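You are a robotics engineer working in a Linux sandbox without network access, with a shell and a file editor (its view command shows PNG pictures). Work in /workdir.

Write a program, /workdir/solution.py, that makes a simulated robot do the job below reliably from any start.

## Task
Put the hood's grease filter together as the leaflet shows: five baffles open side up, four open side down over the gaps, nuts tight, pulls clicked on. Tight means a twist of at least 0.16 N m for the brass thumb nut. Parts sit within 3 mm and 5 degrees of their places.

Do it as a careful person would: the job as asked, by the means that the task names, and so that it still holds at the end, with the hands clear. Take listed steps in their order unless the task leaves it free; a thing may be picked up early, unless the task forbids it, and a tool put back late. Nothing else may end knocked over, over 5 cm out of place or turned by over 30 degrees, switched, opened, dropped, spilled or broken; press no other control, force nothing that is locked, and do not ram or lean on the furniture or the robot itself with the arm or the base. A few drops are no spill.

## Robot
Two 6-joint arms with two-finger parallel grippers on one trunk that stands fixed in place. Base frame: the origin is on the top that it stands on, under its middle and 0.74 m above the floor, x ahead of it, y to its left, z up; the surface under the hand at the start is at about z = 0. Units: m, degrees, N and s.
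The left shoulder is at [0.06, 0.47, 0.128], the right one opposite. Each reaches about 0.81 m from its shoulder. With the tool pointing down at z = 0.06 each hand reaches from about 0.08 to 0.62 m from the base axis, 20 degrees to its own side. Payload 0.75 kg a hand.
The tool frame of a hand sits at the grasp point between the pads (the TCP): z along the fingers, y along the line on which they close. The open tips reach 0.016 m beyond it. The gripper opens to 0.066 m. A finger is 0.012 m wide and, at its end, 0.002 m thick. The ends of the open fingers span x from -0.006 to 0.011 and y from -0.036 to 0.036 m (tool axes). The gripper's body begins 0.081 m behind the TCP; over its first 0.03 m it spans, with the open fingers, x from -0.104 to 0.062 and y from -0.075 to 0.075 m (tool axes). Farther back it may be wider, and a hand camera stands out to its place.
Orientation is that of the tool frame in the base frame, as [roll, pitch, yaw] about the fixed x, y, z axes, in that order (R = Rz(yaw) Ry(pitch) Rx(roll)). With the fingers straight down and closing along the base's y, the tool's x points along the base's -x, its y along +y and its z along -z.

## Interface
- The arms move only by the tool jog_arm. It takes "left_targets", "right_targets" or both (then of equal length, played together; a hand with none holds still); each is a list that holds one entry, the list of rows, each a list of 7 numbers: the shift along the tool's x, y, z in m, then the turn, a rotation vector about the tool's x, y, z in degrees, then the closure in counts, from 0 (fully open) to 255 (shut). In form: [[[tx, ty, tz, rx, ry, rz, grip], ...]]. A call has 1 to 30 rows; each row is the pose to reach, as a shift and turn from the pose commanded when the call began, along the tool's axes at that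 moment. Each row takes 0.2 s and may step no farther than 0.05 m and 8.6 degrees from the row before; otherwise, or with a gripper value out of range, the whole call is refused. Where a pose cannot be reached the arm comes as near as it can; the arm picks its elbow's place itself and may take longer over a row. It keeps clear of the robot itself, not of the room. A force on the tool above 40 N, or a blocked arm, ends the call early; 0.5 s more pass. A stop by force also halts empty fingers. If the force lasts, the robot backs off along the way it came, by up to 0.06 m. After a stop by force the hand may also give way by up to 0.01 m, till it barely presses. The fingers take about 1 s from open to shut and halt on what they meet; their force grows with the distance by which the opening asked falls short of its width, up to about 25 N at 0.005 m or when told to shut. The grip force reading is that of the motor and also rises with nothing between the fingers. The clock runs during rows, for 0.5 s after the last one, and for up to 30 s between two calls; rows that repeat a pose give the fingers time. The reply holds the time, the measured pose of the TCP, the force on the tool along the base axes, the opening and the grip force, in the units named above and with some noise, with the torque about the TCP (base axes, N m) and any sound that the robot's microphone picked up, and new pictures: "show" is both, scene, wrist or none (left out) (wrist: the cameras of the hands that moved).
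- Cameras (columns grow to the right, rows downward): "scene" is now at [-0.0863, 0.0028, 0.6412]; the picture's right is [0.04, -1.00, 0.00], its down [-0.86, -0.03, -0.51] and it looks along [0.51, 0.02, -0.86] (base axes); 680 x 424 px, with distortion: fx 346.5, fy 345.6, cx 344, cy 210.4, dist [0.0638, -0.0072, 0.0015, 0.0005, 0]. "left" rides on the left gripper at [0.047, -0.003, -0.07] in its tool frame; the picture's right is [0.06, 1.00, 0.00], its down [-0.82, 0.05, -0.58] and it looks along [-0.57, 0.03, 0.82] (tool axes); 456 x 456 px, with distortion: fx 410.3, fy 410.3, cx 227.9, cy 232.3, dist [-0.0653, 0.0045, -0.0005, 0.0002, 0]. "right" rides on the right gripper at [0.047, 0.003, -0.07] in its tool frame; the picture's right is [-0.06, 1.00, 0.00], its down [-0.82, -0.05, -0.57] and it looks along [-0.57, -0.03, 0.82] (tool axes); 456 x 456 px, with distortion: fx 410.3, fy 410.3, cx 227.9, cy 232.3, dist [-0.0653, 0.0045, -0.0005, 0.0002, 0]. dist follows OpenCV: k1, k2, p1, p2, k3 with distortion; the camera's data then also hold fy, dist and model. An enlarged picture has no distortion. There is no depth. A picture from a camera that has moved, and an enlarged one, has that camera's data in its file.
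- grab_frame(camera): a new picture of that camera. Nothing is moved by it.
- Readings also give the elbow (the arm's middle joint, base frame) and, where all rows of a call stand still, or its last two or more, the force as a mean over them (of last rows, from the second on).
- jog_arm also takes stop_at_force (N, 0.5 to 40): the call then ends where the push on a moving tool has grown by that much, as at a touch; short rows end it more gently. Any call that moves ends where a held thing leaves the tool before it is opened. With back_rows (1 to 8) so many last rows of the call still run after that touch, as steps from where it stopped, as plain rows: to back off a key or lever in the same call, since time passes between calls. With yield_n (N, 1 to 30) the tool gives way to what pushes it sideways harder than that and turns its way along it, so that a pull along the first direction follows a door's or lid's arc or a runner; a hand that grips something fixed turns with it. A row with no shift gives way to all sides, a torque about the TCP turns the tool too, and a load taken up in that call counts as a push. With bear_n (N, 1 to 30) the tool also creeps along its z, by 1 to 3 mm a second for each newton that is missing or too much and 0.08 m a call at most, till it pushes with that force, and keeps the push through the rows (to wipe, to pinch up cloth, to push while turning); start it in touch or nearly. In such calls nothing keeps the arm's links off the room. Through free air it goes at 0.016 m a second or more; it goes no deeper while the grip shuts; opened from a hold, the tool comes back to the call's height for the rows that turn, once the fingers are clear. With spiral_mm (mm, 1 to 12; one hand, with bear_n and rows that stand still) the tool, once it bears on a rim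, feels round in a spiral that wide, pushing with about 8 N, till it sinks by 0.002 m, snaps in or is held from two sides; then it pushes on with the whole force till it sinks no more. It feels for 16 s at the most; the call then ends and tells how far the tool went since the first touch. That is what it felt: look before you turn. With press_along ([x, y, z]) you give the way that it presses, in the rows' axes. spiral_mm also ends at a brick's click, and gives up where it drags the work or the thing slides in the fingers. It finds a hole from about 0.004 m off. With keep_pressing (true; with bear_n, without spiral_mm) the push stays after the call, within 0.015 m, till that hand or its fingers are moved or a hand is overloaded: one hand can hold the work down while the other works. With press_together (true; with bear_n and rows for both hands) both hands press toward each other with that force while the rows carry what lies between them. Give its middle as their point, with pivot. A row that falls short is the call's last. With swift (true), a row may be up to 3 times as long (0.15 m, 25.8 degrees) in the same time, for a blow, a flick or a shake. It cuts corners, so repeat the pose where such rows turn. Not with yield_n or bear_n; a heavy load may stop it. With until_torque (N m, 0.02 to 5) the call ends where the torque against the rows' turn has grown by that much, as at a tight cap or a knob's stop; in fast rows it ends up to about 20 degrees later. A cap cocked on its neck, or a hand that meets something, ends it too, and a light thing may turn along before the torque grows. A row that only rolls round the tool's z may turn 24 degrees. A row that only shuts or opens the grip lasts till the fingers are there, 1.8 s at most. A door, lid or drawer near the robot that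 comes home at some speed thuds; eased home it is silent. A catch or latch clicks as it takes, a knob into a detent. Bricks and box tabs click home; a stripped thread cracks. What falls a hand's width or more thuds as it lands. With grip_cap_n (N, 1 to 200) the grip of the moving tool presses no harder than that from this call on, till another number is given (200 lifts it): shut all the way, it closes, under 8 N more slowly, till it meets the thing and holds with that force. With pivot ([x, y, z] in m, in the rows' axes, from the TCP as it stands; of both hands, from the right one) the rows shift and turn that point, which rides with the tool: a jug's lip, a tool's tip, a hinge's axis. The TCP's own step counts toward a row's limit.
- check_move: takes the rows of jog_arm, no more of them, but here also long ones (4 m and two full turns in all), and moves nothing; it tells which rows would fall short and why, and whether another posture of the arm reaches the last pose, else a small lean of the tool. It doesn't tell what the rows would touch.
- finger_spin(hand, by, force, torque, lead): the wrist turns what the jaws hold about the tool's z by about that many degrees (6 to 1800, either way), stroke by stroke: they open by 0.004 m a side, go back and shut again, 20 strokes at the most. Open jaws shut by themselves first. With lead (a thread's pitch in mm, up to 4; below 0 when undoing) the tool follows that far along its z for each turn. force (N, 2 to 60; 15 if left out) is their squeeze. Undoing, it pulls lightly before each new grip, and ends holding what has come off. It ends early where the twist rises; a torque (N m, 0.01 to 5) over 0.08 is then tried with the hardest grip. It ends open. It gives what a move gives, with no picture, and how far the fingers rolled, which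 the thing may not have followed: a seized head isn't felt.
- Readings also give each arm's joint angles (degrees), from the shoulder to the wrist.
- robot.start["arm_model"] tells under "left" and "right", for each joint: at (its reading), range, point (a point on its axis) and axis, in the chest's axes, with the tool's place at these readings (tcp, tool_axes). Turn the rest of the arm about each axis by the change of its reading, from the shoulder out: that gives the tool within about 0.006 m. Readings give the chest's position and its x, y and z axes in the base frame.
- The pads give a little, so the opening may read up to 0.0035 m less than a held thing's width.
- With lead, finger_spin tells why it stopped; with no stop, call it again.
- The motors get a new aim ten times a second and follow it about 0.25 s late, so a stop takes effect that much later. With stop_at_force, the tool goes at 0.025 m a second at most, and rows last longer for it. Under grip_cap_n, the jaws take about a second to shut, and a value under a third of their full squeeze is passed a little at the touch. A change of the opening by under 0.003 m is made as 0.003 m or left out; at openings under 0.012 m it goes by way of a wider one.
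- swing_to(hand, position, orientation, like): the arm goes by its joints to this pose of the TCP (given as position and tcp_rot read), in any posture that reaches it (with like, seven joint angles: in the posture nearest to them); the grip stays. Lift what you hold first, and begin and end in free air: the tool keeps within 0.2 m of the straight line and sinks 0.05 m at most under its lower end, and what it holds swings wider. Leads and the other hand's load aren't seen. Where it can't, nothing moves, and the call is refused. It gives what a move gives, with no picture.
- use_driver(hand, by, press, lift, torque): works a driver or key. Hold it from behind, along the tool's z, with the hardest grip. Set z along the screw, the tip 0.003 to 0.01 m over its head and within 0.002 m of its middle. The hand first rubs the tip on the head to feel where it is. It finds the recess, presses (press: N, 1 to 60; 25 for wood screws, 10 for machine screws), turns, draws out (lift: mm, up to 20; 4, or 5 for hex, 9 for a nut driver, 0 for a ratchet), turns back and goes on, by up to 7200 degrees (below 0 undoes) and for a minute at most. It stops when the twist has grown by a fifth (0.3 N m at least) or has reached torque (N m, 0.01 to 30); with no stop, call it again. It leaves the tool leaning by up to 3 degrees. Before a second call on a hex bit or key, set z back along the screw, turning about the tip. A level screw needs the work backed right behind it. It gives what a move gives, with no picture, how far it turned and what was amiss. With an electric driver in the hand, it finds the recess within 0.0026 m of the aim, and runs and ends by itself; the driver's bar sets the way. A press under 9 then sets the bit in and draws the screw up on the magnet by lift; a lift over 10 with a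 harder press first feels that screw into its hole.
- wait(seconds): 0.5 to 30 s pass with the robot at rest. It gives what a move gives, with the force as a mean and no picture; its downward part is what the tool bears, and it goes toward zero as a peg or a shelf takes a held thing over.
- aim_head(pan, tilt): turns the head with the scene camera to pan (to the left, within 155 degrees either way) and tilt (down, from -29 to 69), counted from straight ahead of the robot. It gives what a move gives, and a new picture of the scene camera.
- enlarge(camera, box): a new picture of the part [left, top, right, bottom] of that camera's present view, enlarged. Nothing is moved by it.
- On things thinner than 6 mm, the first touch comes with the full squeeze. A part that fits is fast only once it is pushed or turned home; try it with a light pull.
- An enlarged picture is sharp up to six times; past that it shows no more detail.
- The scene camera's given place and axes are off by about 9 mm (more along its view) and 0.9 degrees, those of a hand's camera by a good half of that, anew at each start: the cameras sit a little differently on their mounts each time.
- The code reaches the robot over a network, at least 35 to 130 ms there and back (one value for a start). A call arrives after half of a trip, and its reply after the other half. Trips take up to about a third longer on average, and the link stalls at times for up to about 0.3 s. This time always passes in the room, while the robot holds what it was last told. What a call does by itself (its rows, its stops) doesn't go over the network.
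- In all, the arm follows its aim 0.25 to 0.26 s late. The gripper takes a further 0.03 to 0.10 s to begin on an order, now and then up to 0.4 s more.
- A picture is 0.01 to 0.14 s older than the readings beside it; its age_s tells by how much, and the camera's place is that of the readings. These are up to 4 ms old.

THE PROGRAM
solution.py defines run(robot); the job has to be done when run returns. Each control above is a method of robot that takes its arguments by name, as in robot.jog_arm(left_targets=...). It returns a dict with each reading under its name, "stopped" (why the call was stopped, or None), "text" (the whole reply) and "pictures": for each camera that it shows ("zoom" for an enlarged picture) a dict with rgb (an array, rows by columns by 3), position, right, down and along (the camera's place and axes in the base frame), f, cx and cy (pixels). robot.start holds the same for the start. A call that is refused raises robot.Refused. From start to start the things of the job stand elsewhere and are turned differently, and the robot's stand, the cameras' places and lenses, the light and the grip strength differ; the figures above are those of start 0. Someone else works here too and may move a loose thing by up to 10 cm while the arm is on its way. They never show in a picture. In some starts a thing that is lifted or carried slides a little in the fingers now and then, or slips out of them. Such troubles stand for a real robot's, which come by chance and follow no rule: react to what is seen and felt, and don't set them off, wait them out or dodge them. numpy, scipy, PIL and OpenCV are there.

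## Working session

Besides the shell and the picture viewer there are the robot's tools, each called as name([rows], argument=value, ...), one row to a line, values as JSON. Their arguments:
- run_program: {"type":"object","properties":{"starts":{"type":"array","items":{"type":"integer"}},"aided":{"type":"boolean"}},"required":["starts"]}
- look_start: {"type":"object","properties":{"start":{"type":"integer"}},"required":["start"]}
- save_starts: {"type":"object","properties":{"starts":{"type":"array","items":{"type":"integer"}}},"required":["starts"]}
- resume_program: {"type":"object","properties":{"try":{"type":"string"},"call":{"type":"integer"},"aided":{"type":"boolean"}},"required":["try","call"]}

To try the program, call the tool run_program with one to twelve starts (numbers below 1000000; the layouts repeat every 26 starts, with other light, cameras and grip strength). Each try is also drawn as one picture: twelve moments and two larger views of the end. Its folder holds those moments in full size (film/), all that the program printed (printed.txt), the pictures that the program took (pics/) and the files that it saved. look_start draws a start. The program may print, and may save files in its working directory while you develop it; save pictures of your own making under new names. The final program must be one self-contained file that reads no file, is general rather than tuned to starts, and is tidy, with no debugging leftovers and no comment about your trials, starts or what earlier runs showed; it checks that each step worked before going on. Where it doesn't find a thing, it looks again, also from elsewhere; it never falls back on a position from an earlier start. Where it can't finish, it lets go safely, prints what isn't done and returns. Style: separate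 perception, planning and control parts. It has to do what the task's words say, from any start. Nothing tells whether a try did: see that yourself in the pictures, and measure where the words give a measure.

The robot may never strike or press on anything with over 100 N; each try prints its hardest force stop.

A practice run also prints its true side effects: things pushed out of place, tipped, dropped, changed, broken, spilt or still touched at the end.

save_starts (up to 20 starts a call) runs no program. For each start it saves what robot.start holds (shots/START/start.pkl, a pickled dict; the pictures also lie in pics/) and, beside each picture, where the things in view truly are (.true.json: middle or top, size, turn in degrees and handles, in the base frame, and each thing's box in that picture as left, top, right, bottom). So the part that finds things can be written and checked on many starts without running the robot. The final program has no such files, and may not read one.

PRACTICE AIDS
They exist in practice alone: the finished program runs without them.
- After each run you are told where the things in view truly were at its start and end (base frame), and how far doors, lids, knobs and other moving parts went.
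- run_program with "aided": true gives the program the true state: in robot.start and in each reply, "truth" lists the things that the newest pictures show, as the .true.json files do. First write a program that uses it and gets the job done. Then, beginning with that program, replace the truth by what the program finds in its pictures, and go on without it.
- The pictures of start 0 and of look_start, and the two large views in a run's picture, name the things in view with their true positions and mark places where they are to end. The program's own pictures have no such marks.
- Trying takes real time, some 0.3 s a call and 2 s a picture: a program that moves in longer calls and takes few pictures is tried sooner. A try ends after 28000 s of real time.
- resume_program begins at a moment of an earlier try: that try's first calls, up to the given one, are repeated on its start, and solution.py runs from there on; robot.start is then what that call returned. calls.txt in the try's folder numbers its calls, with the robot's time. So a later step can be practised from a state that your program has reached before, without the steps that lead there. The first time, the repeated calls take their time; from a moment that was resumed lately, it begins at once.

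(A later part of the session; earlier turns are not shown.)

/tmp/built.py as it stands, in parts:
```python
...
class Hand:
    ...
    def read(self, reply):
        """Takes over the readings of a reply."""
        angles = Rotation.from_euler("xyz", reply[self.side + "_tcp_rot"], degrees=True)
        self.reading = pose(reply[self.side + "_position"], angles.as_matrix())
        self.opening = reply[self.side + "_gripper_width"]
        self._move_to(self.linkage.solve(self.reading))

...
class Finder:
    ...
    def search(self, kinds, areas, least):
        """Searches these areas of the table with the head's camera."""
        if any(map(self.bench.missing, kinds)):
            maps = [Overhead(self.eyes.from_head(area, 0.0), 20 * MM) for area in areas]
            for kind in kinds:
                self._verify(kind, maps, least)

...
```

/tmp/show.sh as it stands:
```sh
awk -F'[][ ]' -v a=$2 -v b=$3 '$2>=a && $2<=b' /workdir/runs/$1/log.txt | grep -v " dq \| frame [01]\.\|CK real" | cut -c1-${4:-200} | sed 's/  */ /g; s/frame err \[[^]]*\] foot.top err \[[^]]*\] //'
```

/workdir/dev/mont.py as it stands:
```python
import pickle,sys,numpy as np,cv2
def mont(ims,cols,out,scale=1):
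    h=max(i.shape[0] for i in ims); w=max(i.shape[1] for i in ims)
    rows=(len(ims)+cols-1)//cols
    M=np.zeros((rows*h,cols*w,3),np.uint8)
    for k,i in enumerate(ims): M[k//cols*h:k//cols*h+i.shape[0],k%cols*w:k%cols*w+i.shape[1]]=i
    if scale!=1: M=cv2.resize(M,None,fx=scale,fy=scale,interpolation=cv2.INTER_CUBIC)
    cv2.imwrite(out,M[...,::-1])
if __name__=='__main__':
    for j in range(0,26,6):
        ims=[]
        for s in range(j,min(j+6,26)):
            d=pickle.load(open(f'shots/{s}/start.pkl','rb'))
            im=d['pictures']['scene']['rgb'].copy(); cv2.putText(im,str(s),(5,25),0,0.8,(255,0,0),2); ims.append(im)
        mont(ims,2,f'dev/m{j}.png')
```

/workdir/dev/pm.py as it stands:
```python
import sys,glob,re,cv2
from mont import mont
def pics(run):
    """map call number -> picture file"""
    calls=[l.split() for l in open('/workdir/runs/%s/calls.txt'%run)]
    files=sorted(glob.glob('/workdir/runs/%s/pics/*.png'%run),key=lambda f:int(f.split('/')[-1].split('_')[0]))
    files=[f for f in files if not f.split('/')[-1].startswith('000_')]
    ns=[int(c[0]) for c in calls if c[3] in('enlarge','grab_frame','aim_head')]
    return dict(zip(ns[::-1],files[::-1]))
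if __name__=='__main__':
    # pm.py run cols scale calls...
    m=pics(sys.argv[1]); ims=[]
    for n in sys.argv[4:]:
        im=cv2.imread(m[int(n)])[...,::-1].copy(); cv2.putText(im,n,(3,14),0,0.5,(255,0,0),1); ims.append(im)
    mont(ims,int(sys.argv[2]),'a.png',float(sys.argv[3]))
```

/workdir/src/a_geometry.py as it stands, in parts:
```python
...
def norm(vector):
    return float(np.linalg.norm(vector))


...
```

```bash
cd /workdir; cat > /tmp/jumps.py <<'EOF'
import glob,re,sys
import numpy as np
for f in sorted(glob.glob('/workdir/runs/03[2-5]_*/log.txt')):
    L=open(f).read().split('\n'); held=False; last=None
    for i,l in enumerate(L):
        if ' PICK ' in l: last=None
        m=re.search(r'(ok|NO) w (pull|nut) ([\d.]+) ext (\d+) u ([\d.]+) \[([^]]*)\] of (.*) \(#(\d)\)',l)
        t=re.search(r'TRUTH (pull|nut) err \[([^]]*)\].*true rel \[([^]]*)\].*tilt (\d+)',l)
        if t: last=(t.group(2).split(),t.group(4))
        if m and 'TRUTH' in ''.join(L[i+1:i+3]) and 'misfit' not in L[i+1] and len(m.group(7).split())<=2:
            ch=np.array(m.group(6).split(),float)
            if np.linalg.norm(ch[:3])>2.5 or abs(ch[4])>3 or m.group(1)=='NO':
                t=next(re.search(r'TRUTH (pull|nut) err \[([^]]*)\].*true rel \[([^]]*)\].*tilt (\d+)',x) for x in L[i+1:i+3] if 'TRUTH' in x)
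                if t and np.abs(np.array(t.group(2).split(),float)).max()<50 and not ('start129' in f and i>1450):
                    print(f.split('/')[-2][:3],f.split('/')[-2][9:],l.split()[0][1:],m.group(1),m.group(2),ch,m.group(7),'| before',last and ' '.join(last[0]),last and last[1],'| after',' '.join(t.group(2).split()),t.group(4),'z',t.group(3).split()[2])
EOF
python3 /tmp/jumps.py | sed 's/  */ /g' | cut -c1-200
```

```text
032 28 888 ok pull [ 0.9 -0.2 2.9 -0.3 0.5 0. ] 0.85/14 0.84/19 | before None None | after 0.1 -0.8 1.6 0 z 89.
032 28 934 ok pull [-0.4 -0.2 2.7 -0. 2.1 0. ] 0.90/17 | before None None | after -1.5 -0.3 1.8 0 z 90.
032 28 943 ok pull [-1.2 -0.1 1.1 -0.5 9.7 0.1] 0.44/3 0.92/25 | before 0.4 -0.1 1.3 3 | after -0.4 0.1 1.6 6 z 44.
033 54 713 ok nut [ 3.7 -0.2 -1.3 -0. -3. 0. ] 0.73/16 0.77/25 | before None None | after -0.4 0.3 -0.8 1 z 88.
033 54 825 ok pull [-0.9 -0.1 0.9 -0.1 11.3 0. ] 0.47/4 0.90/22 | before 0.7 0.4 0.8 2 | after 0.3 -0.1 1. 7 z 51.
033 54 829 ok pull [-0.3 -0. 0.2 -0. 3.2 -0. ] 0.56/8 0.86/24 | before 0.3 -0.1 1. 7 | after 0.1 0.2 1.9 1 z 43.
033 54 852 ok pull [ 2.6 -0.1 -4.7 0. -10.9 -0. ] 0.11/-10 0.96/14 | before -0.5 1.2 0.5 0 | after 3.3 -0.1 -3.5 1 z 90.
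033 63 867 ok pull [ 0. 0.2 2.7 -0.3 0.7 -0. ] 0.94/19 | before None None | after 0.5 0.1 0.2 0 z 89.
033 65 775 ok nut [ 2.6 0.1 0.8 -0.1 0.3 0. ] 0.87/23 | before None None | after -0.1 -0.6 -0. 0 z 95.
033 65 929 ok pull [-1.4 0.1 1.2 0.2 14.7 0. ] 0.48/4 0.85/18 | before 0.8 -1. 0.3 2 | after 0. -0.7 1.2 10 z 51.
033 65 933 ok pull [-1.4 0.1 0.5 0.3 16.7 -0. ] 0.49/6 0.78/15 | before 0. -0.7 1.2 10 | after -0.3 -1. 1.5 12 z 45.
033 65 935 ok pull [ 0.1 0.1 0.4 0.3 -3.9 0. ] 0.56/10 0.80/23 | before -0.3 -1. 1.5 12 | after 0.1 -1.3 1. 9 z 56.
033 65 942 ok pull [-1. -0. 0. -0.3 18.8 0.2] 0.35/-2 0.63/9 | before 0.1 -1.3 1.2 4 | after 0.2 -0.7 0.5 11 z 51.
033 65 946 ok pull [ 6.1 -0.1 0.7 0. 10.4 -0. ] 0.38/-0 0.66/17 | before 0.2 -0.7 0.5 11 | after 5.9 5. 0.3 15 z 47.
033 65 953 ok pull [ 5.9 0.1 0.8 -0.1 8.2 0.1] 0.54/11 0.66/19 | before 0.5 -0.5 0.7 4 | after 4.4 4. 1.1 4 z 59.
033 65 957 NO pull [-0.2 0. 0. -0.1 -0.2 0. ] 0.33/-5 0.38/-8 | before 4.7 4. 2.9 4 | after 4.3 4.4 2.1 3 z 52.
033 65 959 NO pull [ 4.5 0. 12.2 0.3 -7.2 0.1] 0.28/-9 0.45/0 | before 4.3 4.4 2.1 3 | after 2.8 2.8 1.7 4 z 44.
033 66 727 ok nut [-3.3 -0.1 0.9 0.1 1.5 -0.1] 0.34/-3 0.79/32 | before 0.5 0.2 -0.9 1 | after 0.6 1.5 -1.2 0 z 47.
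033 66 808 ok nut [ 4.4 0. 0.7 -0.1 1.5 0. ] 0.90/24 | before None None | after 3.3 -1.3 -1.6 54 z 95.
033 66 929 ok pull [-1.1 0.1 0.8 0.1 10.1 0. ] 0.43/2 0.90/23 | before 0.9 0.8 1. 2 | after 0.6 -0.2 1.6 6 z 51.
033 66 1005 ok pull [-1.5 -0. 1.3 -0.1 15.5 0.1] 0.50/5 0.83/16 | before -0.4 0.9 0.6 3 | after -0.4 0.6 1.1 11 z 51.
033 66 1009 ok pull [-1.3 0.1 0.9 -0.1 4.7 -0. ] 0.43/3 0.83/24 | before -0.4 0.6 1.1 11 | after -1.2 0.9 2. 1 z 43.
033 71 545 ok nut [ 0.5 -0.2 2.5 0.1 0.5 -0.1] 0.78/28 0.81/35 | before None None | after -0.6 -1.1 -0.1 2 z 90.
033 71 556 ok nut [-0.6 0.2 1.7 -0.2 -9.2 -0. ] 0.54/13 0.84/29 | before -0.3 -0.1 -0.3 0 | after 0.8 0.1 0.7 18 z 50.
033 71 851 NO pull [-5.1 0.4 5.9 -0.3 -1.2 -0.1] 0.48/5 0.64/10 | before -0.2 0.2 2.1 2 | after -0.3 0.9 1.7 7 z 43.
033 71 899 ok pull [-0.5 0.1 0.6 0.1 3.5 -0. ] 0.78/14 0.92/20 | before 0. 0.2 0.9 1 | after -0.5 0.4 1.5 2 z 43.
033 77 872 ok pull [-0. 0. 3.3 0. 0.3 -0. ] 0.92/10 | before 0.9 0.5 -0.3 2 | after 0.1 -0.2 1.6 2 z 59.
033 77 874 ok pull [-1.6 -0. 1.7 0.1 14. 0.1] 0.48/4 0.88/20 | before 0.1 -0.2 1.6 2 | after 0.6 -0.3 3.1 9 z 50.
033 77 878 ok pull [-0.5 -0.1 0.3 0.2 4.5 0. ] 0.56/9 0.89/25 | before 0.6 -0.3 3.1 9 | after 0.5 0.2 2.5 0 z 43.
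034 102 805 ok nut [-1.2 0.1 2.7 -0. 12.5 -0.1] 0.53/10 0.92/34 | before -0.6 0.3 0.4 0 | after -0. -0.4 0. 13 z 54.
034 102 903 ok pull [-4.6 -0.2 5.3 0. -2.7 -0. ] 0.49/5 0.65/11 | before 0.6 -0.4 0.7 2 | after -1.5 -4.4 5.8 5 z 44.
034 102 917 ok pull [-1.1 -0. 1. 0.4 10.2 -0.1] 0.34/-2 0.81/19 | before -0.4 -0.1 1.5 3 | after 0.2 -0.4 1.4 6 z 44.
034 102 1025 ok pull [-2.6 -0.4 4.6 0.2 -3.6 0. ] 0.40/1 0.75/11 | before 0.4 -0.9 0.6 13 | after -1.7 1.4 4.9 8 z 44.
034 102 1032 ok pull [ 0.7 0.2 -2.6 -0.2 6.3 0.1] 0.93/11 | before -0.6 0.5 5.1 9 | after -0.2 0.4 2.2 5 z 51.
034 102 1034 ok pull [-5. -0.3 4.7 0.3 0.1 0.1] 0.44/2 0.61/9 | before -0.2 0.4 2.2 5 | after -4.1 3.1 7.1 9 z 44.
034 102 1043 ok pull [-0.9 0.4 1.7 -0.8 3.2 0.1] 0.84/17 0.91/25 | before -0.5 -0.3 -0.4 9 | after -0.1 0.4 1.3 1 z 57.
034 102 1045 ok pull [-2.2 -0.3 2.5 0.3 13.3 -0.1] 0.49/5 0.79/16 | before -0.1 0.4 1.3 1 | after -1.7 1.5 3.3 10 z 46.
034 102 1049 ok pull [ 0.9 0.3 -1.5 0.3 11.3 -0.1] 0.35/-2 0.71/20 | before -1.7 1.5 3.3 10 | after -0. 0. 0.7 6 z 44.
034 78 854 NO pull [ 0. 0. -0. -0. -0. -0.] 0.46/4 0.53/3 | before 0.1 -0.5 0.8 2 | after 1.2 0. -0.3 7 z 51.
034 78 856 ok pull [-5. 0.3 6.4 -0.1 -1.1 0. ] 0.48/4 0.66/10 | before 1.2 0. -0.3 7 | after -3. -3.1 6.5 7 z 44.
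034 78 863 ok pull [ 2.1 -0.4 -12.5 -0.3 5.1 -0. ] 0.39/-6 0.88/17 | before -0.6 -0.9 12.8 7 | after 0.6 -1.2 0.6 1 z 52.
034 78 891 ok pull [ 1.5 -0.3 2.1 0.2 0.5 0. ] 0.91/14 | before None None | after -0.1 -1.1 -0.5 1 z 92.
034 79 851 ok nut [-1.1 -0. 0.6 0.1 8.9 -0. ] 0.78/21 0.93/38 | before None None | after 0.8 -0.7 -0.1 47 z 89.
034 81 655 ok nut [ 7.2 0. 1.7 -0.1 1.2 0.1] 0.30/-10 0.86/34 | before None None | after -4.8 1.1 -0.2 1 z 96.
034 81 860 ok pull [-0. 0.1 4.4 -0.3 1.1 0. ] 0.84/11 0.87/21 | before None None | after -3.7 -0.5 1.3 0 z 89.
034 81 914 ok pull [ 0.7 -0. 3.3 -0.1 0.6 0. ] 0.89/12 | before None None | after -1.8 2.6 0.6 0 z 90.
034 83 821 ok pull [-0.8 0. 0.7 -0.1 8.4 0. ] 0.58/9 0.83/20 | before -0.6 -0.3 1.1 2 | after -0.4 -0.7 1.2 5 z 51.
034 83 868 ok pull [ 1.3 0.3 2.5 -0.2 0.4 -0. ] 0.95/16 | before None None | after -1.2 0.7 0.7 0 z 90.
034 85 945 ok pull [-1.4 -0. 1.3 0.2 16.2 0.1] 0.56/7 0.90/18 | before -1.7 -0.8 1. 1 | after -1. -0.5 1.5 12 z 51.
034 85 949 ok pull [-1.8 0. 1. 0.1 23.8 0. ] 0.40/1 0.79/11 | before -1. -0.5 1.5 12 | after -2.1 -1.3 1.2 19 z 47.
034 85 951 ok pull [ 0.5 0. 0.2 0.1 -8. 0. ] 0.42/2 0.86/24 | before -2.1 -1.3 1.2 19 | after -1.7 -1. 1.5 12 z 56.
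034 85 958 ok pull [-2.5 -0.1 2. -0.1 7.5 -0. ] 0.35/-2 0.80/26 | before -1.1 -0.6 0.9 4 | after -3.1 -2.8 2.8 3 z 52.
034 85 961 NO pull [ 2.7 0. -0.7 0.1 19.3 -0. ] 0.39/1 0.55/2 | before -3.1 -2.8 2.8 3 | after -2.4 -2.1 2.1 18 z 50.
034 85 963 ok pull [-1. 0.1 0.5 0. 22.2 -0.1] 0.38/-0 0.72/12 | before -2.4 -2.1 2.1 18 | after -2.7 -1.8 2. 19 z 57.
034 98 911 ok pull [-1.4 0. 0.9 0.2 12. -0. ] 0.60/9 0.91/20 | before 1. -1. 1.7 2 | after 0.7 -0.9 2.3 8 z 51.
034 98 915 ok pull [-2.2 0. 1.7 0.2 13.3 -0.1] 0.42/2 0.94/23 | before 0.7 -0.9 2.3 8 | after 1.5 -0.8 2.6 8 z 51.
034 98 924 ok pull [-0.5 -0. -0.2 -0.1 8.6 0. ] 0.41/1 0.76/20 | before 0.9 -1. 1.7 3 | after 1.1 -0.3 1.3 2 z 52.
034 98 927 ok pull [-0. 0. -0.4 -0.1 7.9 0. ] 0.32/-4 0.65/18 | before 1.1 -0.3 1.3 2 | after 1.9 -0.4 0.5 1 z 52.
034 98 945 ok pull [ 1.4 -0.1 -2.3 -0.4 -0.5 0. ] 0.74/24 0.75/29 | before 1.6 0.2 -0.2 126 | after 0.8 0.2 1.1 126 z 183.
034 98 967 ok pull [-1.2 -0.1 0.8 0.3 9.7 0. ] 0.63/10 0.90/21 | before 1.3 -0.3 1.5 2 | after 1.4 -1. 1.4 6 z 51.
034 98 970 ok pull [-0.6 0. 0.2 0.2 4.3 -0. ] 0.56/8 0.86/22 | before 1.4 -1. 1.4 6 | after 0.7 -1. 1.7 1 z 43.
034 98 996 NO pull [-1.9 -0.1 2.6 -1.1 0.3 0. ] 0.44/3 0.46/3 | before None None | after 5.7 -4.2 -0.4 1 z 88.
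034 98 998 NO pull [-2.5 -1. 2.8 -1.4 0.2 0. ] 0.45/2 0.51/3 | before 5.7 -4.2 -0.4 1 | after -0.4 -3.2 0.7 6 z 90.
034 98 1023 ok pull [-1.1 -0. 1.4 0. 8.7 -0. ] 0.67/10 0.94/21 | before -2.6 0.1 0.2 1 | after -2.8 0.9 1.5 6 z 44.
034 99 923 ok pull [ 0.4 -0.3 -2.9 -0.2 -0.9 -0. ] 0.84/26 0.85/31 | before None None | after -1.1 -1.1 2.4 179 z 100.
034 99 946 ok pull [-1.2 -0.1 1.1 -0.1 10. 0. ] 0.69/12 0.91/21 | before 0.8 -0.8 1.3 1 | after 0.3 0. 0.8 7 z 44.
035 110 882 ok pull [ 0.5 0.4 2.6 -0.3 0.5 0. ] 0.88/14 | before None None | after -1.3 0.7 0. 0 z 91.
035 113 772 ok pull [-0.2 0. 2.9 -0.2 0.4 0. ] 0.95/22 | before None None | after 0.2 -0.3 1. 0 z 86.
035 114 902 ok pull [-0.4 0. 0.2 -0.2 4.6 0. ] 0.57/8 0.93/24 | before -0.2 0.5 0.4 2 | after -0.4 0.4 0.7 1 z 51.
035 114 954 ok pull [-1.2 0.1 1. 0.3 7.5 -0. ] 0.62/10 0.90/21 | before 0.2 -0.4 0.6 2 | after -0.3 -0. 0.6 4 z 51.
035 119 946 ok pull [-0.5 -0.1 0.4 -0.1 4.9 0. ] 0.59/8 0.97/25 | before 0.1 0.3 2.4 2 | after -0.5 0.5 1.7 2 z 52.
035 119 949 ok pull [-0.5 0. 0.2 0. 4.9 -0. ] 0.58/9 0.89/24 | before -0.5 0.5 1.7 2 | after 0.2 -0.5 2.1 2 z 45.
035 120 780 ok pull [-0.5 0. 0.4 -0. 3.6 -0. ] 0.57/8 0.93/23 | before 0.2 0.2 2.1 2 | after -0. 0.3 1.9 0 z 52.
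035 120 783 ok pull [-0.4 -0. -0. 0.1 4.7 -0. ] 0.61/10 0.90/25 | before -0. 0.3 1.9 0 | after -0.1 0.4 1.7 1 z 52.
035 120 844 ok pull [-0.6 -0.1 0.6 -0.1 4.3 -0. ] 0.69/13 0.87/22 | before -0.5 0.2 0.5 0 | after -1.3 0.3 1.1 2 z 51.
035 121 869 ok pull [-0.4 -0.1 0.2 0. 3.5 0. ] 0.71/13 0.88/21 | before 0.1 0.1 1.3 0 | after 0.2 0. 1.1 1 z 44.
035 122 972 ok pull [ 0.3 -0.1 2.8 -0.3 1.2 0. ] 0.88/15 | before None None | after -1.3 -0.3 0.8 0 z 90.
035 122 1030 ok pull [ 0.2 0.1 2.7 -0. 0.2 -0. ] 0.82/11 0.73/6 | before None None | after 0.3 0.1 -1.3 0 z 89.
035 122 1037 ok pull [-1. -0.1 1.1 0.5 9.7 -0. ] 0.75/14 0.93/22 | before -0.1 -0.2 0.2 1 | after -0.5 -0. 1.1 7 z 51.
035 127 556 ok nut [-0.1 -0. 0.2 -0.1 3.6 0. ] 0.68/22 0.89/36 | before -0.5 -0.3 -0.5 1 | after -0.1 0.3 0.4 3 z 51.
035 127 893 ok pull [-0.5 -0. 0.2 0. 8.1 -0.1] 0.51/5 0.93/24 | before -0.4 -0.3 1.5 2 | after 0.4 0.4 0.3 4 z 52.
035 127 897 ok pull [-0.4 0. 0.4 0. 4.6 0. ] 0.52/6 0.94/26 | before 0.4 0.4 0.3 4 | after 0.5 0.1 1.1 0 z 52.
035 129 423 ok nut [-0. 0.1 -0.3 -0.2 5.6 0.1] 0.52/11 0.96/43 | before -1.2 -0.4 0.2 0 | after -1.8 -0. -0.5 6 z 50.
035 129 777 ok pull [-4.8 0. 5.2 -0.2 -5.1 -0. ] 0.57/8 0.80/17 | before 0.1 -0.8 1.5 1 | after -2.8 -4.2 6. 3 z 44.
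035 129 784 ok pull [-1.1 0.1 1.1 -0.2 4.8 0. ] 0.48/5 0.66/13 | before -2.7 -3.5 6.3 8 | after -2.8 -3.5 7.4 15 z 46.
```

```bash
cd /workdir; sed -n 1,221p src/b_models.py | head -150
```

```text
# ======================================================================================
# Models of the parts and of the robot
# ======================================================================================

def frame_solids():
    """The frame, with its origin on the table under its middle and x along the baffles."""
    for s in (1, -1):
        yield box((s * 106.7, s * 136), (-144, 144), (0, 28))
        yield box((-106.7, 106.7), (s * 126.2, s * 144), (0, 28))
        yield box((s * 89, s * 106.7), (-126.2, 126.2), (0, 4))
        yield lathe([(3, 28), (3, 38)], 0, s * 135, 16)
        for y in (-100, 100):
            yield lathe([(3, 28), (3, 49)], s * 121, y, 16)
        for k in range(-4, 5):
            y, foot = 24 * k, 21.7 if k % 2 else 4
            yield np.vstack([box((s * 99, s * 106.7), (y - 2.75, y + 2.75), (foot, 25)),
                             box((s * 100.5, s * 106.7), (y - 1.2, y + 1.2), (28.1,))])
            if k % 2:
                yield box((s * 91, s * 106.7), (y - 5.8, y + 5.8), (4, foot))


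def baffle_solids():
    """A baffle with its open side up: two walls and a web with a notch in each end."""
    yield box((-97.3, 97.3), (-3.3, 3.3), (-7, -6))
    for s in (1, -1):
        yield box((-105, 105), (s * 15, s * 16), (-7, 7))
        yield box((-105, 105), (s * 3.3, s * 15), (-7, -6))


FRAME = Shape(frame_solids())
BAFFLE = Shape(baffle_solids())
BAR = Shape([box((-144, 144), (-18, 18), (-3, 3))],
            holes=[(x, 0, 3 * face, 3.35, face) for x in (-100, 100) for face in (1, -1)])
NUT = Shape([lathe([(12.7, -3.2), (12.7, 5.5), (11.75, 6.5)]), lathe([(8, -6.5), (8, -3.2)])],
            holes=[(0, 0, 6.5, 3.2, 1), (0, 0, -6.5, 3.2, -1)])
PULL = Shape([lathe([(12.3, 1), (12.3, 9.5), (10, 12.3), (7, 13.6), (3, 14)]), lathe([(5.7, -3), (5.7, 1)]),
              lathe([(7.8, -14), (7.8, -8), (5.7, -3)])])
LEAFLET = Shape([[(x, y, z) for y in (-210, 210) for x, z in ((0, 0), (102, 279), (104, 0))]], step=6)
BACKDROP = Shape([[(x, y, z) for y in (-222, 222) for x, z in ((-10, 0), (95, 290), (170, 290), (170, 0))],
                  box((165, 400), (-900, 900), (0, 900))], step=300)
MAT = Shape([box((-152, 152), (-149, 149), (0, 9))], step=4)
BAR_RESTS = Shape([box((x - 7, x + 7), (-23, 23), (-12, -3)) for x in (-60, 60)], step=50)

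HOUSING, CAMERA_MOUNT = box((-32, 32), (-75, 75), (-115, -81)), box((32, 62), (-15, 15), (-110, -58))
GRIPPER = Shape([HOUSING, CAMERA_MOUNT, box((-104, -32), (-25, 25), (-111, -81)),
                 box((-126, -32), (-25, 25), (-150, -111)), box((-35, 35), (-35, 35), (-235, -115))], step=12)
LINK = Shape([box((-32, 32), (-28, 28), (0, 300))], step=30)
ARM_BASE = Shape([np.vstack([box((-103, 103), (-43, 43), (0, 12)), box((-43, 43), (-103, 103), (0, 12))]),
                  lathe([(70, 0), (70, 170)], sides=12), box((-205, 0), (-70, 70), (0, 70))], step=100)
HEAD_POLE = Shape([lathe([(55, 0), (55, 700)], sides=12)], step=300)
FINGER_TIP = 18 * MM
FINGER_MIDDLE = 4 * MM
PINCH = np.array([FINGER_MIDDLE, 0, FINGER_TIP - 6 * MM])
FULL_OPENING = 66 * MM


@functools.cache
def fingers(opening_mm):
    sections = ((18, (-1.3, 9.2), (0, 1.5)), (-50, (-25.5, 25), (6.8, 25)), (-81, (-25.5, 28), (10, 34)))
    return Shape([[(x, s * (opening_mm / 2 + y), z) for z, xs, ys in sections for x in xs for y in ys]
                  for s in (1, -1)], step=8)


@functools.cache
def finger_faces(opening_mm):
    """The outlines of the fingers' inner faces, which the hand's own camera sees."""
    corners = ((-1.3, -0.1, 16), (9.2, -0.1, 16), (20.3, 7, -50), (-25.5, 6.7, -50))
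    return Shape([[(x, s * (opening_mm / 2 + y), z) for x, y, z in corners] for s in (1, -1)])


@functools.cache
def hand_probes(opening_mm):
    """Points all over the fingers and the gripper; those near the fingertips lie closer together."""
    fine = fingers(opening_mm).skin(4 * MM)
    return np.vstack([fine[fine[:, 2] > -28 * MM], fingers(opening_mm).skin(20 * MM), GRIPPER.skin(25 * MM)])


HAND_CORNERS = np.vstack([HOUSING * MM, CAMERA_MOUNT * MM, fingers(40).corners])


class Kind:
    """A sort of thing: its shape, the turns that leave it unchanged, how it can lie, and how it can be held.

    A grip is the tool's pose in the part's axes; the fingers close along the part's y, over `width`.
    `ends` are the points by which a misfit is measured, and `outlines` the rectangles that it shows from above.
    """

    def __init__(self, name, count, shape, symmetries, rests, ends, outlines=(), width=0.0, mass=0.0, grips=()):
        self.name, self.count, self.shape, self.width, self.mass = name, count, shape, width * MM, mass
        self.symmetries, self.rests, self.grips = np.array(symmetries), rests, np.array(grips)
        self.ends, self.outlines = np.array(ends) * MM, np.array(outlines) * MM
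        self.is_round, self.is_long = not outlines, bool(outlines and mass)

    def resting(self, rest, x, y, level, yaw=0.0):
        """The pose in which it lies in this way on a level surface."""
        return flat(x, y, level - carry(rest, self.shape.corners)[:, 2].min(), yaw) @ rest


def grip_at(x, z, depth, approach_deg):
    """The grip whose fingertips reach `depth` beyond a point of the part (mm), coming from that far off its z."""
    return (shift(x * MM, 0, z * MM) @ turn(Y, math.pi + approach_deg * DEG)
            @ shift(-FINGER_MIDDLE, 0, depth * MM - FINGER_TIP))


def both_ends(x):
    return [(-x, 0, 0), (x, 0, 0)]


UPRIGHT, INVERTED = np.eye(4), turn(X, math.pi)
SPINS = [turn(Z, k * 15 * DEG) for k in range(24)]
HALF_TURNS = SPINS[::12]
LEANS, ALL_ROUND = range(-30, 31, 10), np.arange(-180, 180, 7.5)

FRAMES = Kind("frame", 1, FRAME, [UPRIGHT], [UPRIGHT], both_ends(121), [(272, 288), (213.4, 252.4)], width=36.5,
              grips=[flat(-117.7 * MM, y * MM, 0, yaw * DEG) @ grip_at(0, 23, 6, lean)
                     for y in (-48, 0, 48) for yaw in (90, -90) for lean in LEANS])
MATS = Kind("mat", 2, MAT, HALF_TURNS, [UPRIGHT], both_ends(150), [(304, 298)])
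LEAFLETS = Kind("leaflet", 1, LEAFLET, [UPRIGHT], [UPRIGHT], both_ends(50), [(104, 420)])
BAFFLES = Kind("baffle", 9, BAFFLE, HALF_TURNS, [UPRIGHT, INVERTED], both_ends(105), [(210, 32)], width=32, mass=0.05,
               grips=[grip_at(x, 0, 5, side + lean) for side in (0, 180) for x in range(-75, 76, 15) for lean in LEANS])
BARS = Kind("clamp bar", 2, BAR, HALF_TURNS + [s @ INVERTED for s in HALF_TURNS], [UPRIGHT], both_ends(100),
            [(288, 36)], width=36, mass=0.15,
            grips=[grip_at(x, 0, 4.5, lean) for x in (-36, -12, 12, 36) for lean in LEANS])
NUTS = Kind("thumb nut", 4, NUT, SPINS, [UPRIGHT, INVERTED] + [s @ turn(Y, 55 * DEG) for s in SPINS[::3]],
            [(0, 0, -6.5)], width=25, mass=0.03, grips=[grip_at(0, 0.5, 5, approach) for approach in ALL_ROUND])
PULLS = Kind("pull", 2, PULL, SPINS, [UPRIGHT, INVERTED] + [s @ turn(Y, 90 * DEG) for s in SPINS[::3]],
             [(0, 0, -14)], width=24, mass=0.01, grips=[grip_at(0, 5, 7, approach) for approach in ALL_ROUND])
KINDS = (FRAMES, LEAFLETS, BARS, MATS, BAFFLES, NUTS, PULLS)


class Seat:
    """A part's place in the frame.

    Merely laid on, the part rests `proud` above it. From `entry` above that, it may meet the frame on its way down.
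    If it stays more than `caught` too high, it has come to rest on something else.
    """

    def __init__(self, name, kind, place_mm, rotation, entry_mm, caught_mm, proud_mm=0.0):
        self.name, self.kind = name, kind
        self.entry, self.caught, self.proud = entry_mm * MM, caught_mm * MM, proud_mm * MM
        self.place = pose(np.array(place_mm) * MM, rotation)
        self.thing, self.done, self.turns = None, False, 0.0

    def above(self, height):
        """The part's pose in the frame's axes, this far above where it rests when laid on."""
        return shift(z=self.proud + height) @ self.place

    def admits(self, aside, above):
        """Whether a part that is this far off lies in the seat."""
        return aside < max(self.caught, 4 * MM) and above < self.caught
```

```bash
cd /workdir; grep -n "PICK\|SETBACK\|MOVE\|thing baffle" runs/035_start116/log.txt | cut -c1-170 | sed 's/  */ /g'
```

```text
67:[63 68s] thing baffle (329 -185 16.1 yaw -0.2 tilt 0.0)
68:[63 68s] thing baffle (329 -241 16.1 yaw -0.2 tilt 180.0)
69:[63 68s] thing baffle (329 -129 16.1 yaw -0.2 tilt 180.0)
70:[63 68s] thing baffle (329 -297 16.1 yaw -0.2 tilt 180.0)
71:[63 68s] thing baffle (331 337 16.0 yaw -0.1 tilt 180.0)
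72:[63 68s] thing baffle (480 347 31.7 yaw 89.5 tilt 7.0)
73:[63 68s] thing baffle (331 453 16.0 yaw -0.1 tilt 180.0)
74:[63 68s] thing baffle (331 511 16.0 yaw -0.1 tilt 180.0)
75:[63 68s] thing baffle (331 279 15.9 yaw -0.1 tilt 0.0)
95:[75 118s] PICK lower baffle play 14 [ 0. 48.] left (330 279 15.9 yaw -0.1 tilt 0.0) grip [ 4. 0. 13. 0. -0. 0.] 5.7s
109:[83 130s] MOVE seat left (330 104 11.0 yaw 1.1 tilt 0.1) held [ 4.3 0.2 11.8 -0.2 0.2 -0.1] 0.5s
152:[98 145s] PICK lower baffle play 14 [ 0. -48.] left (480 347 31.8 yaw -90.4 tilt 6.9) grip [ 4. 0. 13. -0. -0. -0.] 2.0s
155:[100 152s] SETBACK the baffle isn't where it was
165:[109 161s] PICK lower baffle play 14 [ 0. -48.] right (330 -185 16.1 yaw -0.1 tilt 0.0) grip [ 4. 0. 13. -0. -0. -0.] 2.2s
180:[117 175s] MOVE seat right (331 8 11.0 yaw 1.1 tilt 0.1) held [ 4.1 -0.1 12.7 0.5 -0.1 0.1] 0.4s
223:[132 191s] PICK lower baffle play 14 [0. 0.] left (330 395 16.0 yaw -0.1 tilt 0.0) grip [19. -0. 13. 0. -0. 0.] 4.5s
238:[142 210s] MOVE seat left (330 56 11.0 yaw 1.2 tilt 0.1) held [18.7 0.2 13. -0.1 0.1 0.1] 0.9s
241:[143 213s] SETBACK the left arm stopped: stopped in row 6 (left hand): the held thing left the tool; the commanded pose is now the measured one
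303:[182 256s] PICK lower baffle play 14 [0. 0.] right (330 -298 16.1 yaw 179.9 tilt 180.0) grip [ 11. 0. -13. -0. 180. 0.] 1.5s
319:[192 272s] MOVE pass right (359 6 193.5 yaw 174.9 tilt 83.7) held [ 9.4 0.1 -12.9 -0.2 -179.8 -0.4] then [19. 0. 13. 0. -0. 0.] 0.5s
340:[206 295s] MOVE seat left (330 56 11.0 yaw 1.2 tilt 0.1) held [20.8 0.2 13. -0.2 0.3 0.1] 0.4s
389:[223 314s] PICK lower baffle play 14 [ 0. 96.] right (330 -242 16.1 yaw 179.9 tilt 180.0) grip [ -4. 0. -13. -0. 180. 0.] 2.5s
402:[232 332s] MOVE pass right (359 6 193.5 yaw 174.9 tilt 83.7) held [ -4.9 0.1 -12.8 -0.3 -179.6 -0. ] then [34. 0. 13. 0. -0. 0.] 0.6s
421:[245 355s] MOVE seat left (328 152 11.0 yaw 1.2 tilt 0.1) held [34.1 0.1 13.8 -0.1 0.1 0.1] 0.4s
470:[262 374s] PICK lower baffle play 14 [ 0. -96.] left (138 750 6.9 yaw 179.9 tilt 180.0) grip [ -51.2 0. -12.1 -0. -170. 0. ] 1.4s
475:[265 382s] PICK lower baffle play 14 [ 0. -96.] left (161 750 6.9 yaw 179.6 tilt 180.0) grip [ -36.2 0. -12.1 0. -170. 0. ] 1.4s
478:[267 385s] SETBACK the baffle isn't where it was
547:[306 443s] PICK lower baffle play 14 [ 0. -96.] left (272 464 31.7 yaw -0.6 tilt 1.2) grip [ 1.7 0. 13.5 0. -10. 0. ] 1.9s
557:[312 455s] SETBACK the left hand missed the baffle
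567:[320 460s] PICK lower baffle play 14 [ 0. -96.] left (310 454 27.8 yaw 0.1 tilt 3.5) grip [ 31.7 -0. 13.5 0. -10. 0. ] 1.7s
572:[324 468s] SETBACK the baffle isn't where it was
652:[369 530s] PICK lower baffle play 14 [ 0. -96.] left (264 476 31.2 yaw -4.3 tilt 1.6) grip [19. 0. 13. 0. -0. 0.] 1.5s
657:[372 537s] PICK lower baffle play 14 [ 0. -96.] left (323 466 22.2 yaw 174.9 tilt 173.8) grip [ 15.7 0. -13.6 0. 160. -0. ] 1.6s
674:[382 550s] MOVE pass left (328 17 201.9 yaw 172.4 tilt 79.3) held [ 16.5 -0. -13.9 -0.2 160.2 -0.9] then [19. 0. 13. 0. -0. 0.] 0.6s
693:[395 574s] MOVE seat right (332 -40 10.9 yaw 1.2 tilt 0.1) held [17.6 0.1 13.4 -0.2 0.5 -0.2] 0.5s
736:[411 594s] PICK upper baffle play 14 [ 0. 72.] left (330 511 16.2 yaw -180.0 tilt 180.0) grip [ -4. 0. -13. -0. 180. 0.] 1.6s
742:[417 607s] SETBACK a part beside the baffle isn't where it was
775:[447 636s] PICK upper baffle play 14 [ 0. -24.] right (323 -69 36.8 yaw -178.9 tilt 176.7) grip [ -4. 0. -13. 0. 180. -0.] 1.6s
778:[449 643s] SETBACK the baffle isn't where it was
790:[457 650s] PICK upper baffle play 14 [ 0. -24.] right (324 -69 35.7 yaw -178.8 tilt 176.8) grip [-19. 0. -13. 0. 180. -0.] 1.2s
793:[459 660s] SETBACK the baffle isn't where it was
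849:[497 707s] PICK upper baffle play 14 [ 0. 24.] left (330 337 16.1 yaw -180.0 tilt 180.0) grip [ -4. 0. -13. 0. 180. 0.] 1.0s
864:[506 720s] MOVE seat left (330 80 17.0 yaw -178.8 tilt 179.9) held [ -2.3 0.1 -12.2 -0.3 -179.7 0.4] 0.5s
955:[540 753s] PICK upper baffle play 14 [ 0. -72.] right (330 -129 16.3 yaw 180.0 tilt 180.0) grip [ -4. -0. -13. -0. 180. -0.] 1.0s
968:[549 770s] MOVE seat right (332 -16 16.9 yaw -178.8 tilt 179.9) held [ -4.7 0.1 -13.3 -0.2 -179.8 -0.1] 0.5s
1005:[562 782s] PICK upper baffle play 14 [ 0. 72.] left (330 512 16.2 yaw -180.0 tilt 180.0) grip [ -4. -0. -13. -0. 180. -0.] 0.7s
1018:[572 799s] MOVE seat left (329 128 17.0 yaw -178.8 tilt 179.9) held [ -3. 0.1 -13.5 0. -179.7 -0.1] 0.5s
1061:[587 814s] PICK upper baffle play 14 [ 0. -24.] left (148 749 6.9 yaw 179.9 tilt 180.0) grip [ -51.2 0. -12.1 0. -170. 0. ] 0.5s
1064:[589 820s] SETBACK the baffle isn't where it was
1149:[637 904s] PICK upper baffle play 14 [ 0. -24.] right (480 -292 30.4 yaw 90.5 tilt 175.9) grip [-16.7 0. -13.5 0. 170. 0. ] 0.6s
1154:[640 911s] PICK upper baffle play 14 [ 0. -24.] right (490 -273 35.9 yaw -90.1 tilt 179.2) grip [ -1.7 0. -13.5 -0. 170. 0. ] 0.5s
1163:[647 924s] SETBACK the right hand missed the baffle
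1204:[682 944s] SETBACK no baffle can be taken and brought to its seat
1307:[734 1043s] PICK upper baffle play 14 [ 0. -24.] right (479 -293 30.1 yaw -89.6 tilt 175.9) grip [-34. 0. -13. -0. 180. -0.] 0.6s
1316:[740 1054s] SETBACK the right hand missed the baffle
```

```bash
cd /workdir; ls runs/035_start116/ runs/035_start116/film
```

```text
runs/035_start116/:
calls.txt
ck
film
film.png
fits
log.txt
pics
printed.txt
solution.py

runs/035_start116/film:
00_0s.png
01_66s.png
02_191s.png
03_346s.png
04_486s.png
05_614s.png
06_679s.png
07_831s.png
08_894s.png
09_944s.png
10_981s.png
11_1057s.png
```

View /workdir/runs/035_start116/film.png

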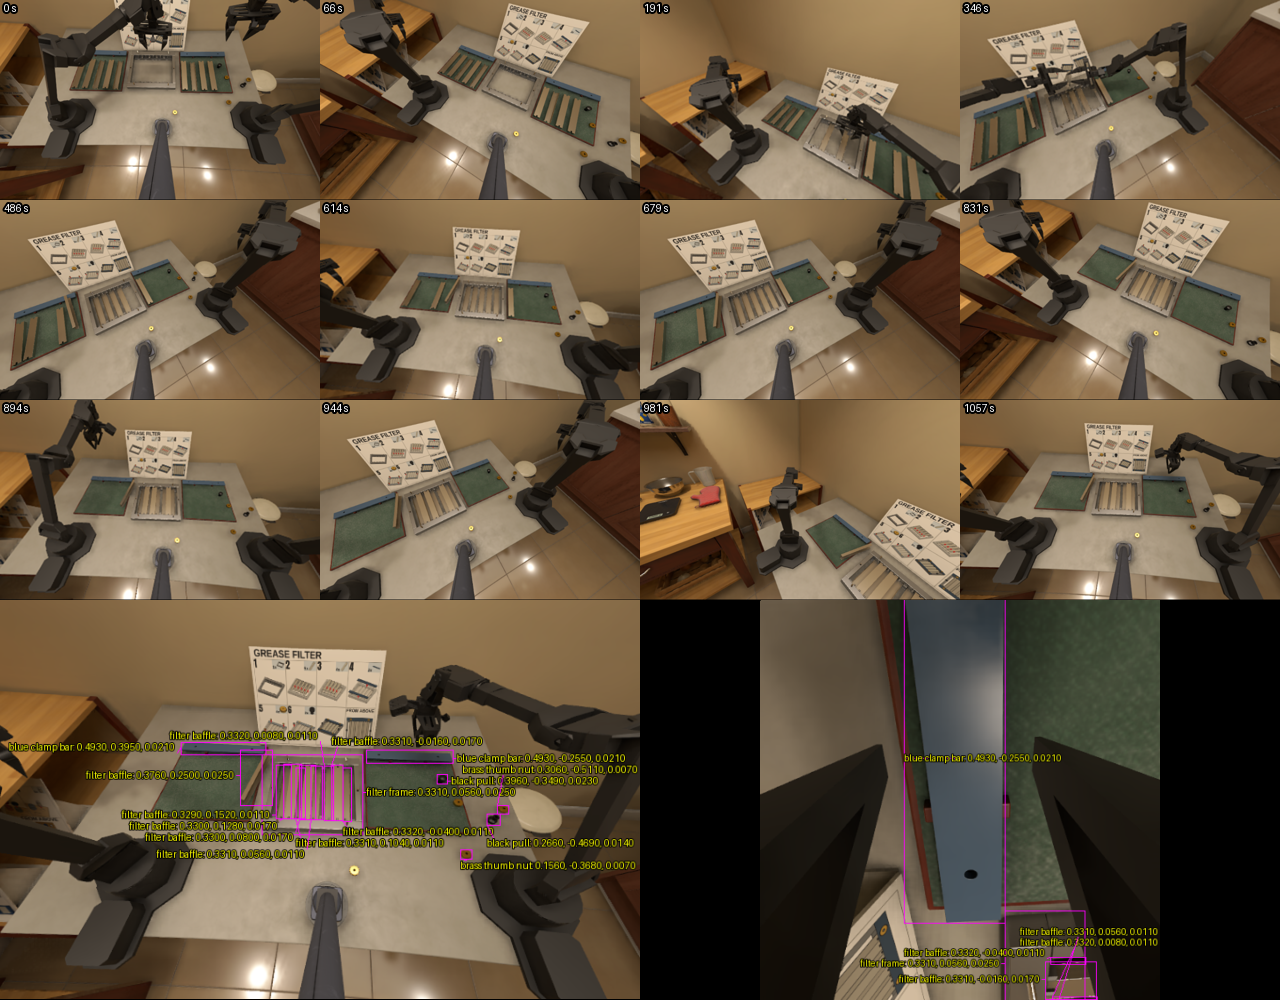

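```bash
cd /workdir; sh /tmp/show.sh 035_start116 143 182 170 | head -70
```

```text
[143 213s] STOPPED jog_arm stopped in row 6 (left hand): the held thing left the tool; the commanded pose is now the measured one
[143 213s] TEXT jog_arm ['stopped in row 6 (left hand): the held thing left the tool; the commanded pose is now the measured one']
[143 213s] SETBACK the left arm stopped: stopped in row 6 (left hand): the held thing left the tool; the commanded pose is now the measured one
[144 214s] open l 40 -> 40.0 [ 1. 0. -0.] [ 0. -0. -0. 0. 0. -0.1]
[145 216s] slid l 166 [-0.6 0.1 -2.6 0.2 0.3 0. ] [ 1. -1. -3.]
[149 221s] ok H bar 0.88/p0.87 ext 68 u 0.7 [ 0. 0.1 0.2 -0. 0. 0. ] of 0.88/34 (#0)
[150 221s] ok H baffle 0.89/p0.91 ext 92 u 0.7 [ 0. -0.1 -0. 0. 0. 0. ] of 0.89/47 (#0)
[152 221s] try baffle (368 261 16.0 yaw 0.0 tilt 0.0)
[152 221s] NO H baffle 0.57/p0.41 ext 117 u 0.2 [ 0.8 -0.9 -0. -0. 0. -0. ] of 0.56/21 0.57/23 0.56/16 0.55/15 (#1)
[153 221s] try baffle (371 309 16.0 yaw 6.0 tilt 0.0)
[153 221s] NO H baffle 0.48/p0.54 ext 119 u 1.9 [ 1.7 1. 1.7 5. 1.2 -0.9] of 0.48/9 0.44/5 0.47/4 0.34/-4 (#0)
[154 221s] try baffle (423 224 7.0 yaw 0.0 tilt 0.0)
[154 221s] NO H baffle 0.43/p0.30 ext 98 u 0.7 [-1. 3.5 0. -0. -0. 0.3] of 0.38/-1 0.43/5 0.38/-1 0.37/-2 (#1)
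[155 221s] try baffle (537 -34 16.0 yaw 88.0 tilt 0.0)
[155 221s] NO H baffle 0.56/p0.52 ext 92 u 1.4 [ 0.7 2.4 0.9 2.5 1.9 -1.1] of 0.53/13 0.56/16 0.64/11 0.62/10 (#1)
[156 221s] try baffle (311 260 16.0 yaw 2.0 tilt 0.0)
[156 221s] NO H baffle 0.63/p0.65 ext 125 u 1.4 [ 5.2 0.7 0. -0. -0. -2.4] of 0.63/30 0.62/28 0.61/20 0.59/16 (#0)
[157 221s] try baffle (319 305 16.0 yaw 2.0 tilt 0.0)
[157 221s] NO H baffle 0.49/p0.43 ext 113 u 1.4 [ 5. 1.1 0. 0. -0. 2.5] of 0.49/11 0.50/10 0.43/2 0.51/9 (#0)
[158 221s] try baffle (417 261 16.0 yaw 0.0 tilt 0.0)
[158 221s] NO H baffle 0.63/p0.41 ext 113 u 1.2 [-8.5 -0.4 -1.8 -1.3 0.8 0.1] of 0.63/28 0.65/26 0.67/21 0.67/23 (#0)
[159 221s] try baffle (401 -83 35.0 yaw 0.0 tilt 0.0)
[159 221s] NO H baffle 0.58/p0.40 ext 92 u 0.6 [-0.3 -1. -1.5 -0.8 -0.2 0.8] of 0.47/9 0.58/18 0.48/9 0.51/7 (#1)
[170 230s] try baffle (371 254 16.0 yaw 4.0 tilt 0.0)
[170 230s] NO H baffle 0.56/p0.41 ext 113 u 0.5 [ 0.7 -0.2 -0.5 -0.5 -0.9 0.4] of 0.46/11 0.56/21 0.64/18 0.67/9 (#1)
[171 230s] try baffle (369 261 16.0 yaw 0.0 tilt 0.0)
[171 230s] NO H baffle 0.61/p0.61 ext 90 u 0.4 [ 1.2 1.5 -0. 0. 0. -0.1] of 0.50/14 0.45/6 0.61/21 0.63/14 (#2)
[172 230s] try baffle (536 -36 16.0 yaw 88.0 tilt 0.0)
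[172 230s] NO H baffle 0.69/p0.60 ext 83 u 1.3 [ 0.6 0.9 -0.4 3.3 1.6 0.2] of 0.69/24 0.63/22 0.72/13 0.75/15 (#0)
[173 230s] try baffle (418 224 7.0 yaw 0.0 tilt 0.0)
[173 230s] NO H baffle 0.53/p0.27 ext 41 u 0.7 [ 1.3 1.5 -0. 0. 0. -1.2] of 0.38/-1 0.43/4 0.44/4 0.53/6 (#3)
[174 230s] try baffle (311 260 16.0 yaw 2.0 tilt 0.0)
[174 230s] NO H baffle 0.54/p0.66 ext 126 u 1.1 [ 0.6 -1.5 -0. -0. 0. -2.1] of 0.52/16 0.54/19 0.53/13 0.56/16 (#1)
[175 230s] try baffle (369 309 16.0 yaw 6.0 tilt 0.0)
[175 230s] NO H baffle 0.46/p0.42 ext 120 u 2.1 [ -0.3 -10.5 0. 0. -0. -0.9] of 0.41/-0 0.46/6 0.42/-1 0.37/-6 (#1)
[176 230s] try baffle (320 306 16.0 yaw 2.0 tilt 0.0)
[176 230s] NO H baffle 0.57/p0.64 ext 121 u 1.1 [-0.1 -0.3 -0.1 -0. 0. -2.2] of 0.53/16 0.57/22 0.46/6 0.48/7 (#1)
[177 230s] try baffle (408 257 16.0 yaw 4.0 tilt 0.0)
[177 230s] NO H baffle 0.57/p0.42 ext 113 u 1.5 [-11.5 0.5 -2. -0.6 0.5 1.1] of 0.57/20 0.47/8 0.58/14 0.71/14 (#0)
[179 247s] try baffle (100 -563 19.0 yaw -14.0 tilt 0.0)
[179 247s] NO w baffle 0.30/p0.31 ext 74 u 1.6 [-8.1 4.1 -1.5 0.4 -0.1 2.3] of 0.38/-8 0.36/-8 0.30/-8 (#2)
[179 247s] try baffle (30 -552 19.0 yaw -6.0 tilt 0.0)
[179 247s] NO w baffle 0.36/p0.50 ext 75 u 0.8 [-0.9 1.9 0. 0. 0. -1.3] of 0.36/-2 0.36/-2 0.39/-2 0.36/-2 (#1)
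[179 247s] try baffle (89 -585 7.0 yaw 2.0 tilt 0.0)
[179 247s] NO w baffle 0.36/p0.55 ext 61 u 2.0 [ 1.9 1.8 -3.7 -0.4 -0.5 0.1] of 0.28/-10 0.36/-4 0.33/-6 (#1)
[179 247s] try baffle (134 -688 7.0 yaw 12.0 tilt 0.0)
[179 247s] NO w baffle 0.27/p0.44 ext 79 u 3.1 [ 3.6 -11.6 2.1 0.4 0.1 4.6] of 0.24/-21 0.27/-15 (#1)
[179 247s] try baffle (53 -555 19.0 yaw -8.0 tilt 0.0)
[179 247s] NO w baffle 0.42/p0.49 ext 73 u 2.4 [-1.2 0. 2.2 -0.6 1.2 4.5] of 0.38/-4 0.39/-2 0.41/-1 0.42/-1 (#3)
[179 247s] try baffle (86 -700 7.0 yaw 14.0 tilt 0.0)
[179 247s] NO w baffle 0.22/p0.19 ext 10 u 2.0 [ 8.2 8.6 -1.3 -0.2 0. 1.8] of 0.00/-23 0.22/-4 (#1)
[179 247s] try baffle (78 -574 16.0 yaw -32.0 tilt 0.0)
[179 247s] NO w baffle 0.26/p0.23 ext 71 u 1.7 [-8.4 -0.7 -3.9 -0.5 -2.8 -0.9] of 0.25/-13 0.26/-11 (#1)
[179 247s] try baffle (135 -573 7.0 yaw -22.0 tilt 0.0)
[179 247s] NO w baffle 0.49/p0.40 ext 77 u 1.0 [ 0.1 4.5 -1. 1.1 -0.8 -0.9] of 0.45/5 0.41/2 0.42/0 0.49/7 (#3)
[182 256s] try baffle (150 733 7.0 yaw 0.0 tilt 0.0)
[182 256s] NO w baffle 0.59/p0.82 ext 67 u 0.8 [-2.1 1.5 1.1 0.2 0. 1. ] of 0.58/13 0.59/14 0.54/4 0.67/8 (#1)
[182 256s] try baffle (134 733 7.0 yaw 0.0 tilt 0.0)
[182 256s] NO w baffle 0.60/p0.00 ext 59 u 0.7 [-3.4 3.5 0. -0. 0. -0. ] of 0.56/10 0.60/13 0.54/4 0.51/4 (#1)
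[182 256s] try baffle (140 766 7.0 yaw -2.0 tilt 0.0)
[182 256s] ok w baffle 0.75/p0.00 ext 33 u 3.9 [-0.3 19.6 3.2 -0.6 0.1 -1.9] of 0.59/-3 0.75/2 0.73/1 (#1)
[182 256s] PICK lower baffle play 14 [0. 0.] right (330 -298 16.1 yaw 179.9 tilt 180.0) grip [ 11. 0. -13. -0. 180. 0.] 1.5s
```

```bash
cd /workdir/dev; python3 pm.py 035_start116 2 1.1 151 152 156 171 && mv a.png /workdir/a.png; grep -n "try baffle" /workdir/runs/035_start116/log.txt | awk '$0 ~ /\((3[3-9].|4[01].) 2[2-8]. /' | cut -c1-100 | tail -30
```

```text
267:[171 230s]   try baffle (369 261 16.0 yaw 0.0 tilt 0.0)
271:[173 230s]   try baffle (418 224 7.0 yaw 0.0 tilt 0.0)
279:[177 230s]   try baffle (408 257 16.0 yaw 4.0 tilt 0.0)
491:[288 400s]   try baffle (369 261 16.0 yaw 0.0 tilt 0.0)
495:[290 400s]   try baffle (419 223 7.0 yaw 0.0 tilt 0.0)
503:[294 400s]   try baffle (417 259 16.0 yaw 0.0 tilt 0.0)
505:[295 400s]   try baffle (408 263 16.0 yaw 2.0 tilt 0.0)
579:[333 476s]   try baffle (368 260 16.0 yaw 0.0 tilt 0.0)
589:[338 476s]   try baffle (417 259 16.0 yaw 0.0 tilt 0.0)
596:[351 486s]   try baffle (368 260 16.0 yaw 0.0 tilt 0.0)
600:[353 486s]   try baffle (418 223 7.0 yaw 0.0 tilt 0.0)
608:[357 486s]   try baffle (407 263 16.0 yaw 4.0 tilt 0.0)
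610:[358 486s]   try baffle (417 259 16.0 yaw 0.0 tilt 0.0)
748:[423 612s]   try baffle (368 252 16.0 yaw -12.0 tilt 0.0)
752:[425 612s]   try baffle (383 249 16.0 yaw -12.0 tilt 0.0)
767:[442 629s]   try baffle (368 252 16.0 yaw -12.0 tilt 0.0)
808:[470 667s]   try baffle (418 224 7.0 yaw 0.0 tilt 0.0)
815:[484 679s]   try baffle (366 251 16.0 yaw -12.0 tilt 0.0)
819:[486 679s]   try baffle (383 248 16.0 yaw -12.0 tilt 0.0)
825:[489 679s]   try baffle (372 244 7.0 yaw -12.0 tilt 0.0)
1075:[608 833s]   try baffle (366 250 16.0 yaw -12.0 tilt 0.0)
1079:[610 833s]   try baffle (383 247 16.0 yaw -12.0 tilt 0.0)
1188:[675 944s]   try baffle (365 251 16.0 yaw -12.0 tilt 0.0)
1194:[678 944s]   try baffle (383 247 16.0 yaw -12.0 tilt 0.0)
1210:[686 944s]   try baffle (369 245 8.0 yaw -12.0 tilt 0.0)
1212:[687 944s]   try baffle (366 254 16.0 yaw -12.0 tilt 0.0)
1216:[689 944s]   try baffle (383 251 16.0 yaw -12.0 tilt 0.0)
1220:[691 944s]   try baffle (414 246 14.0 yaw -12.0 tilt 0.0)
1227:[705 968s]   try baffle (368 252 16.0 yaw -12.0 tilt 0.0)
1231:[707 968s]   try baffle (383 247 16.0 yaw -12.0 tilt 0.0)
```

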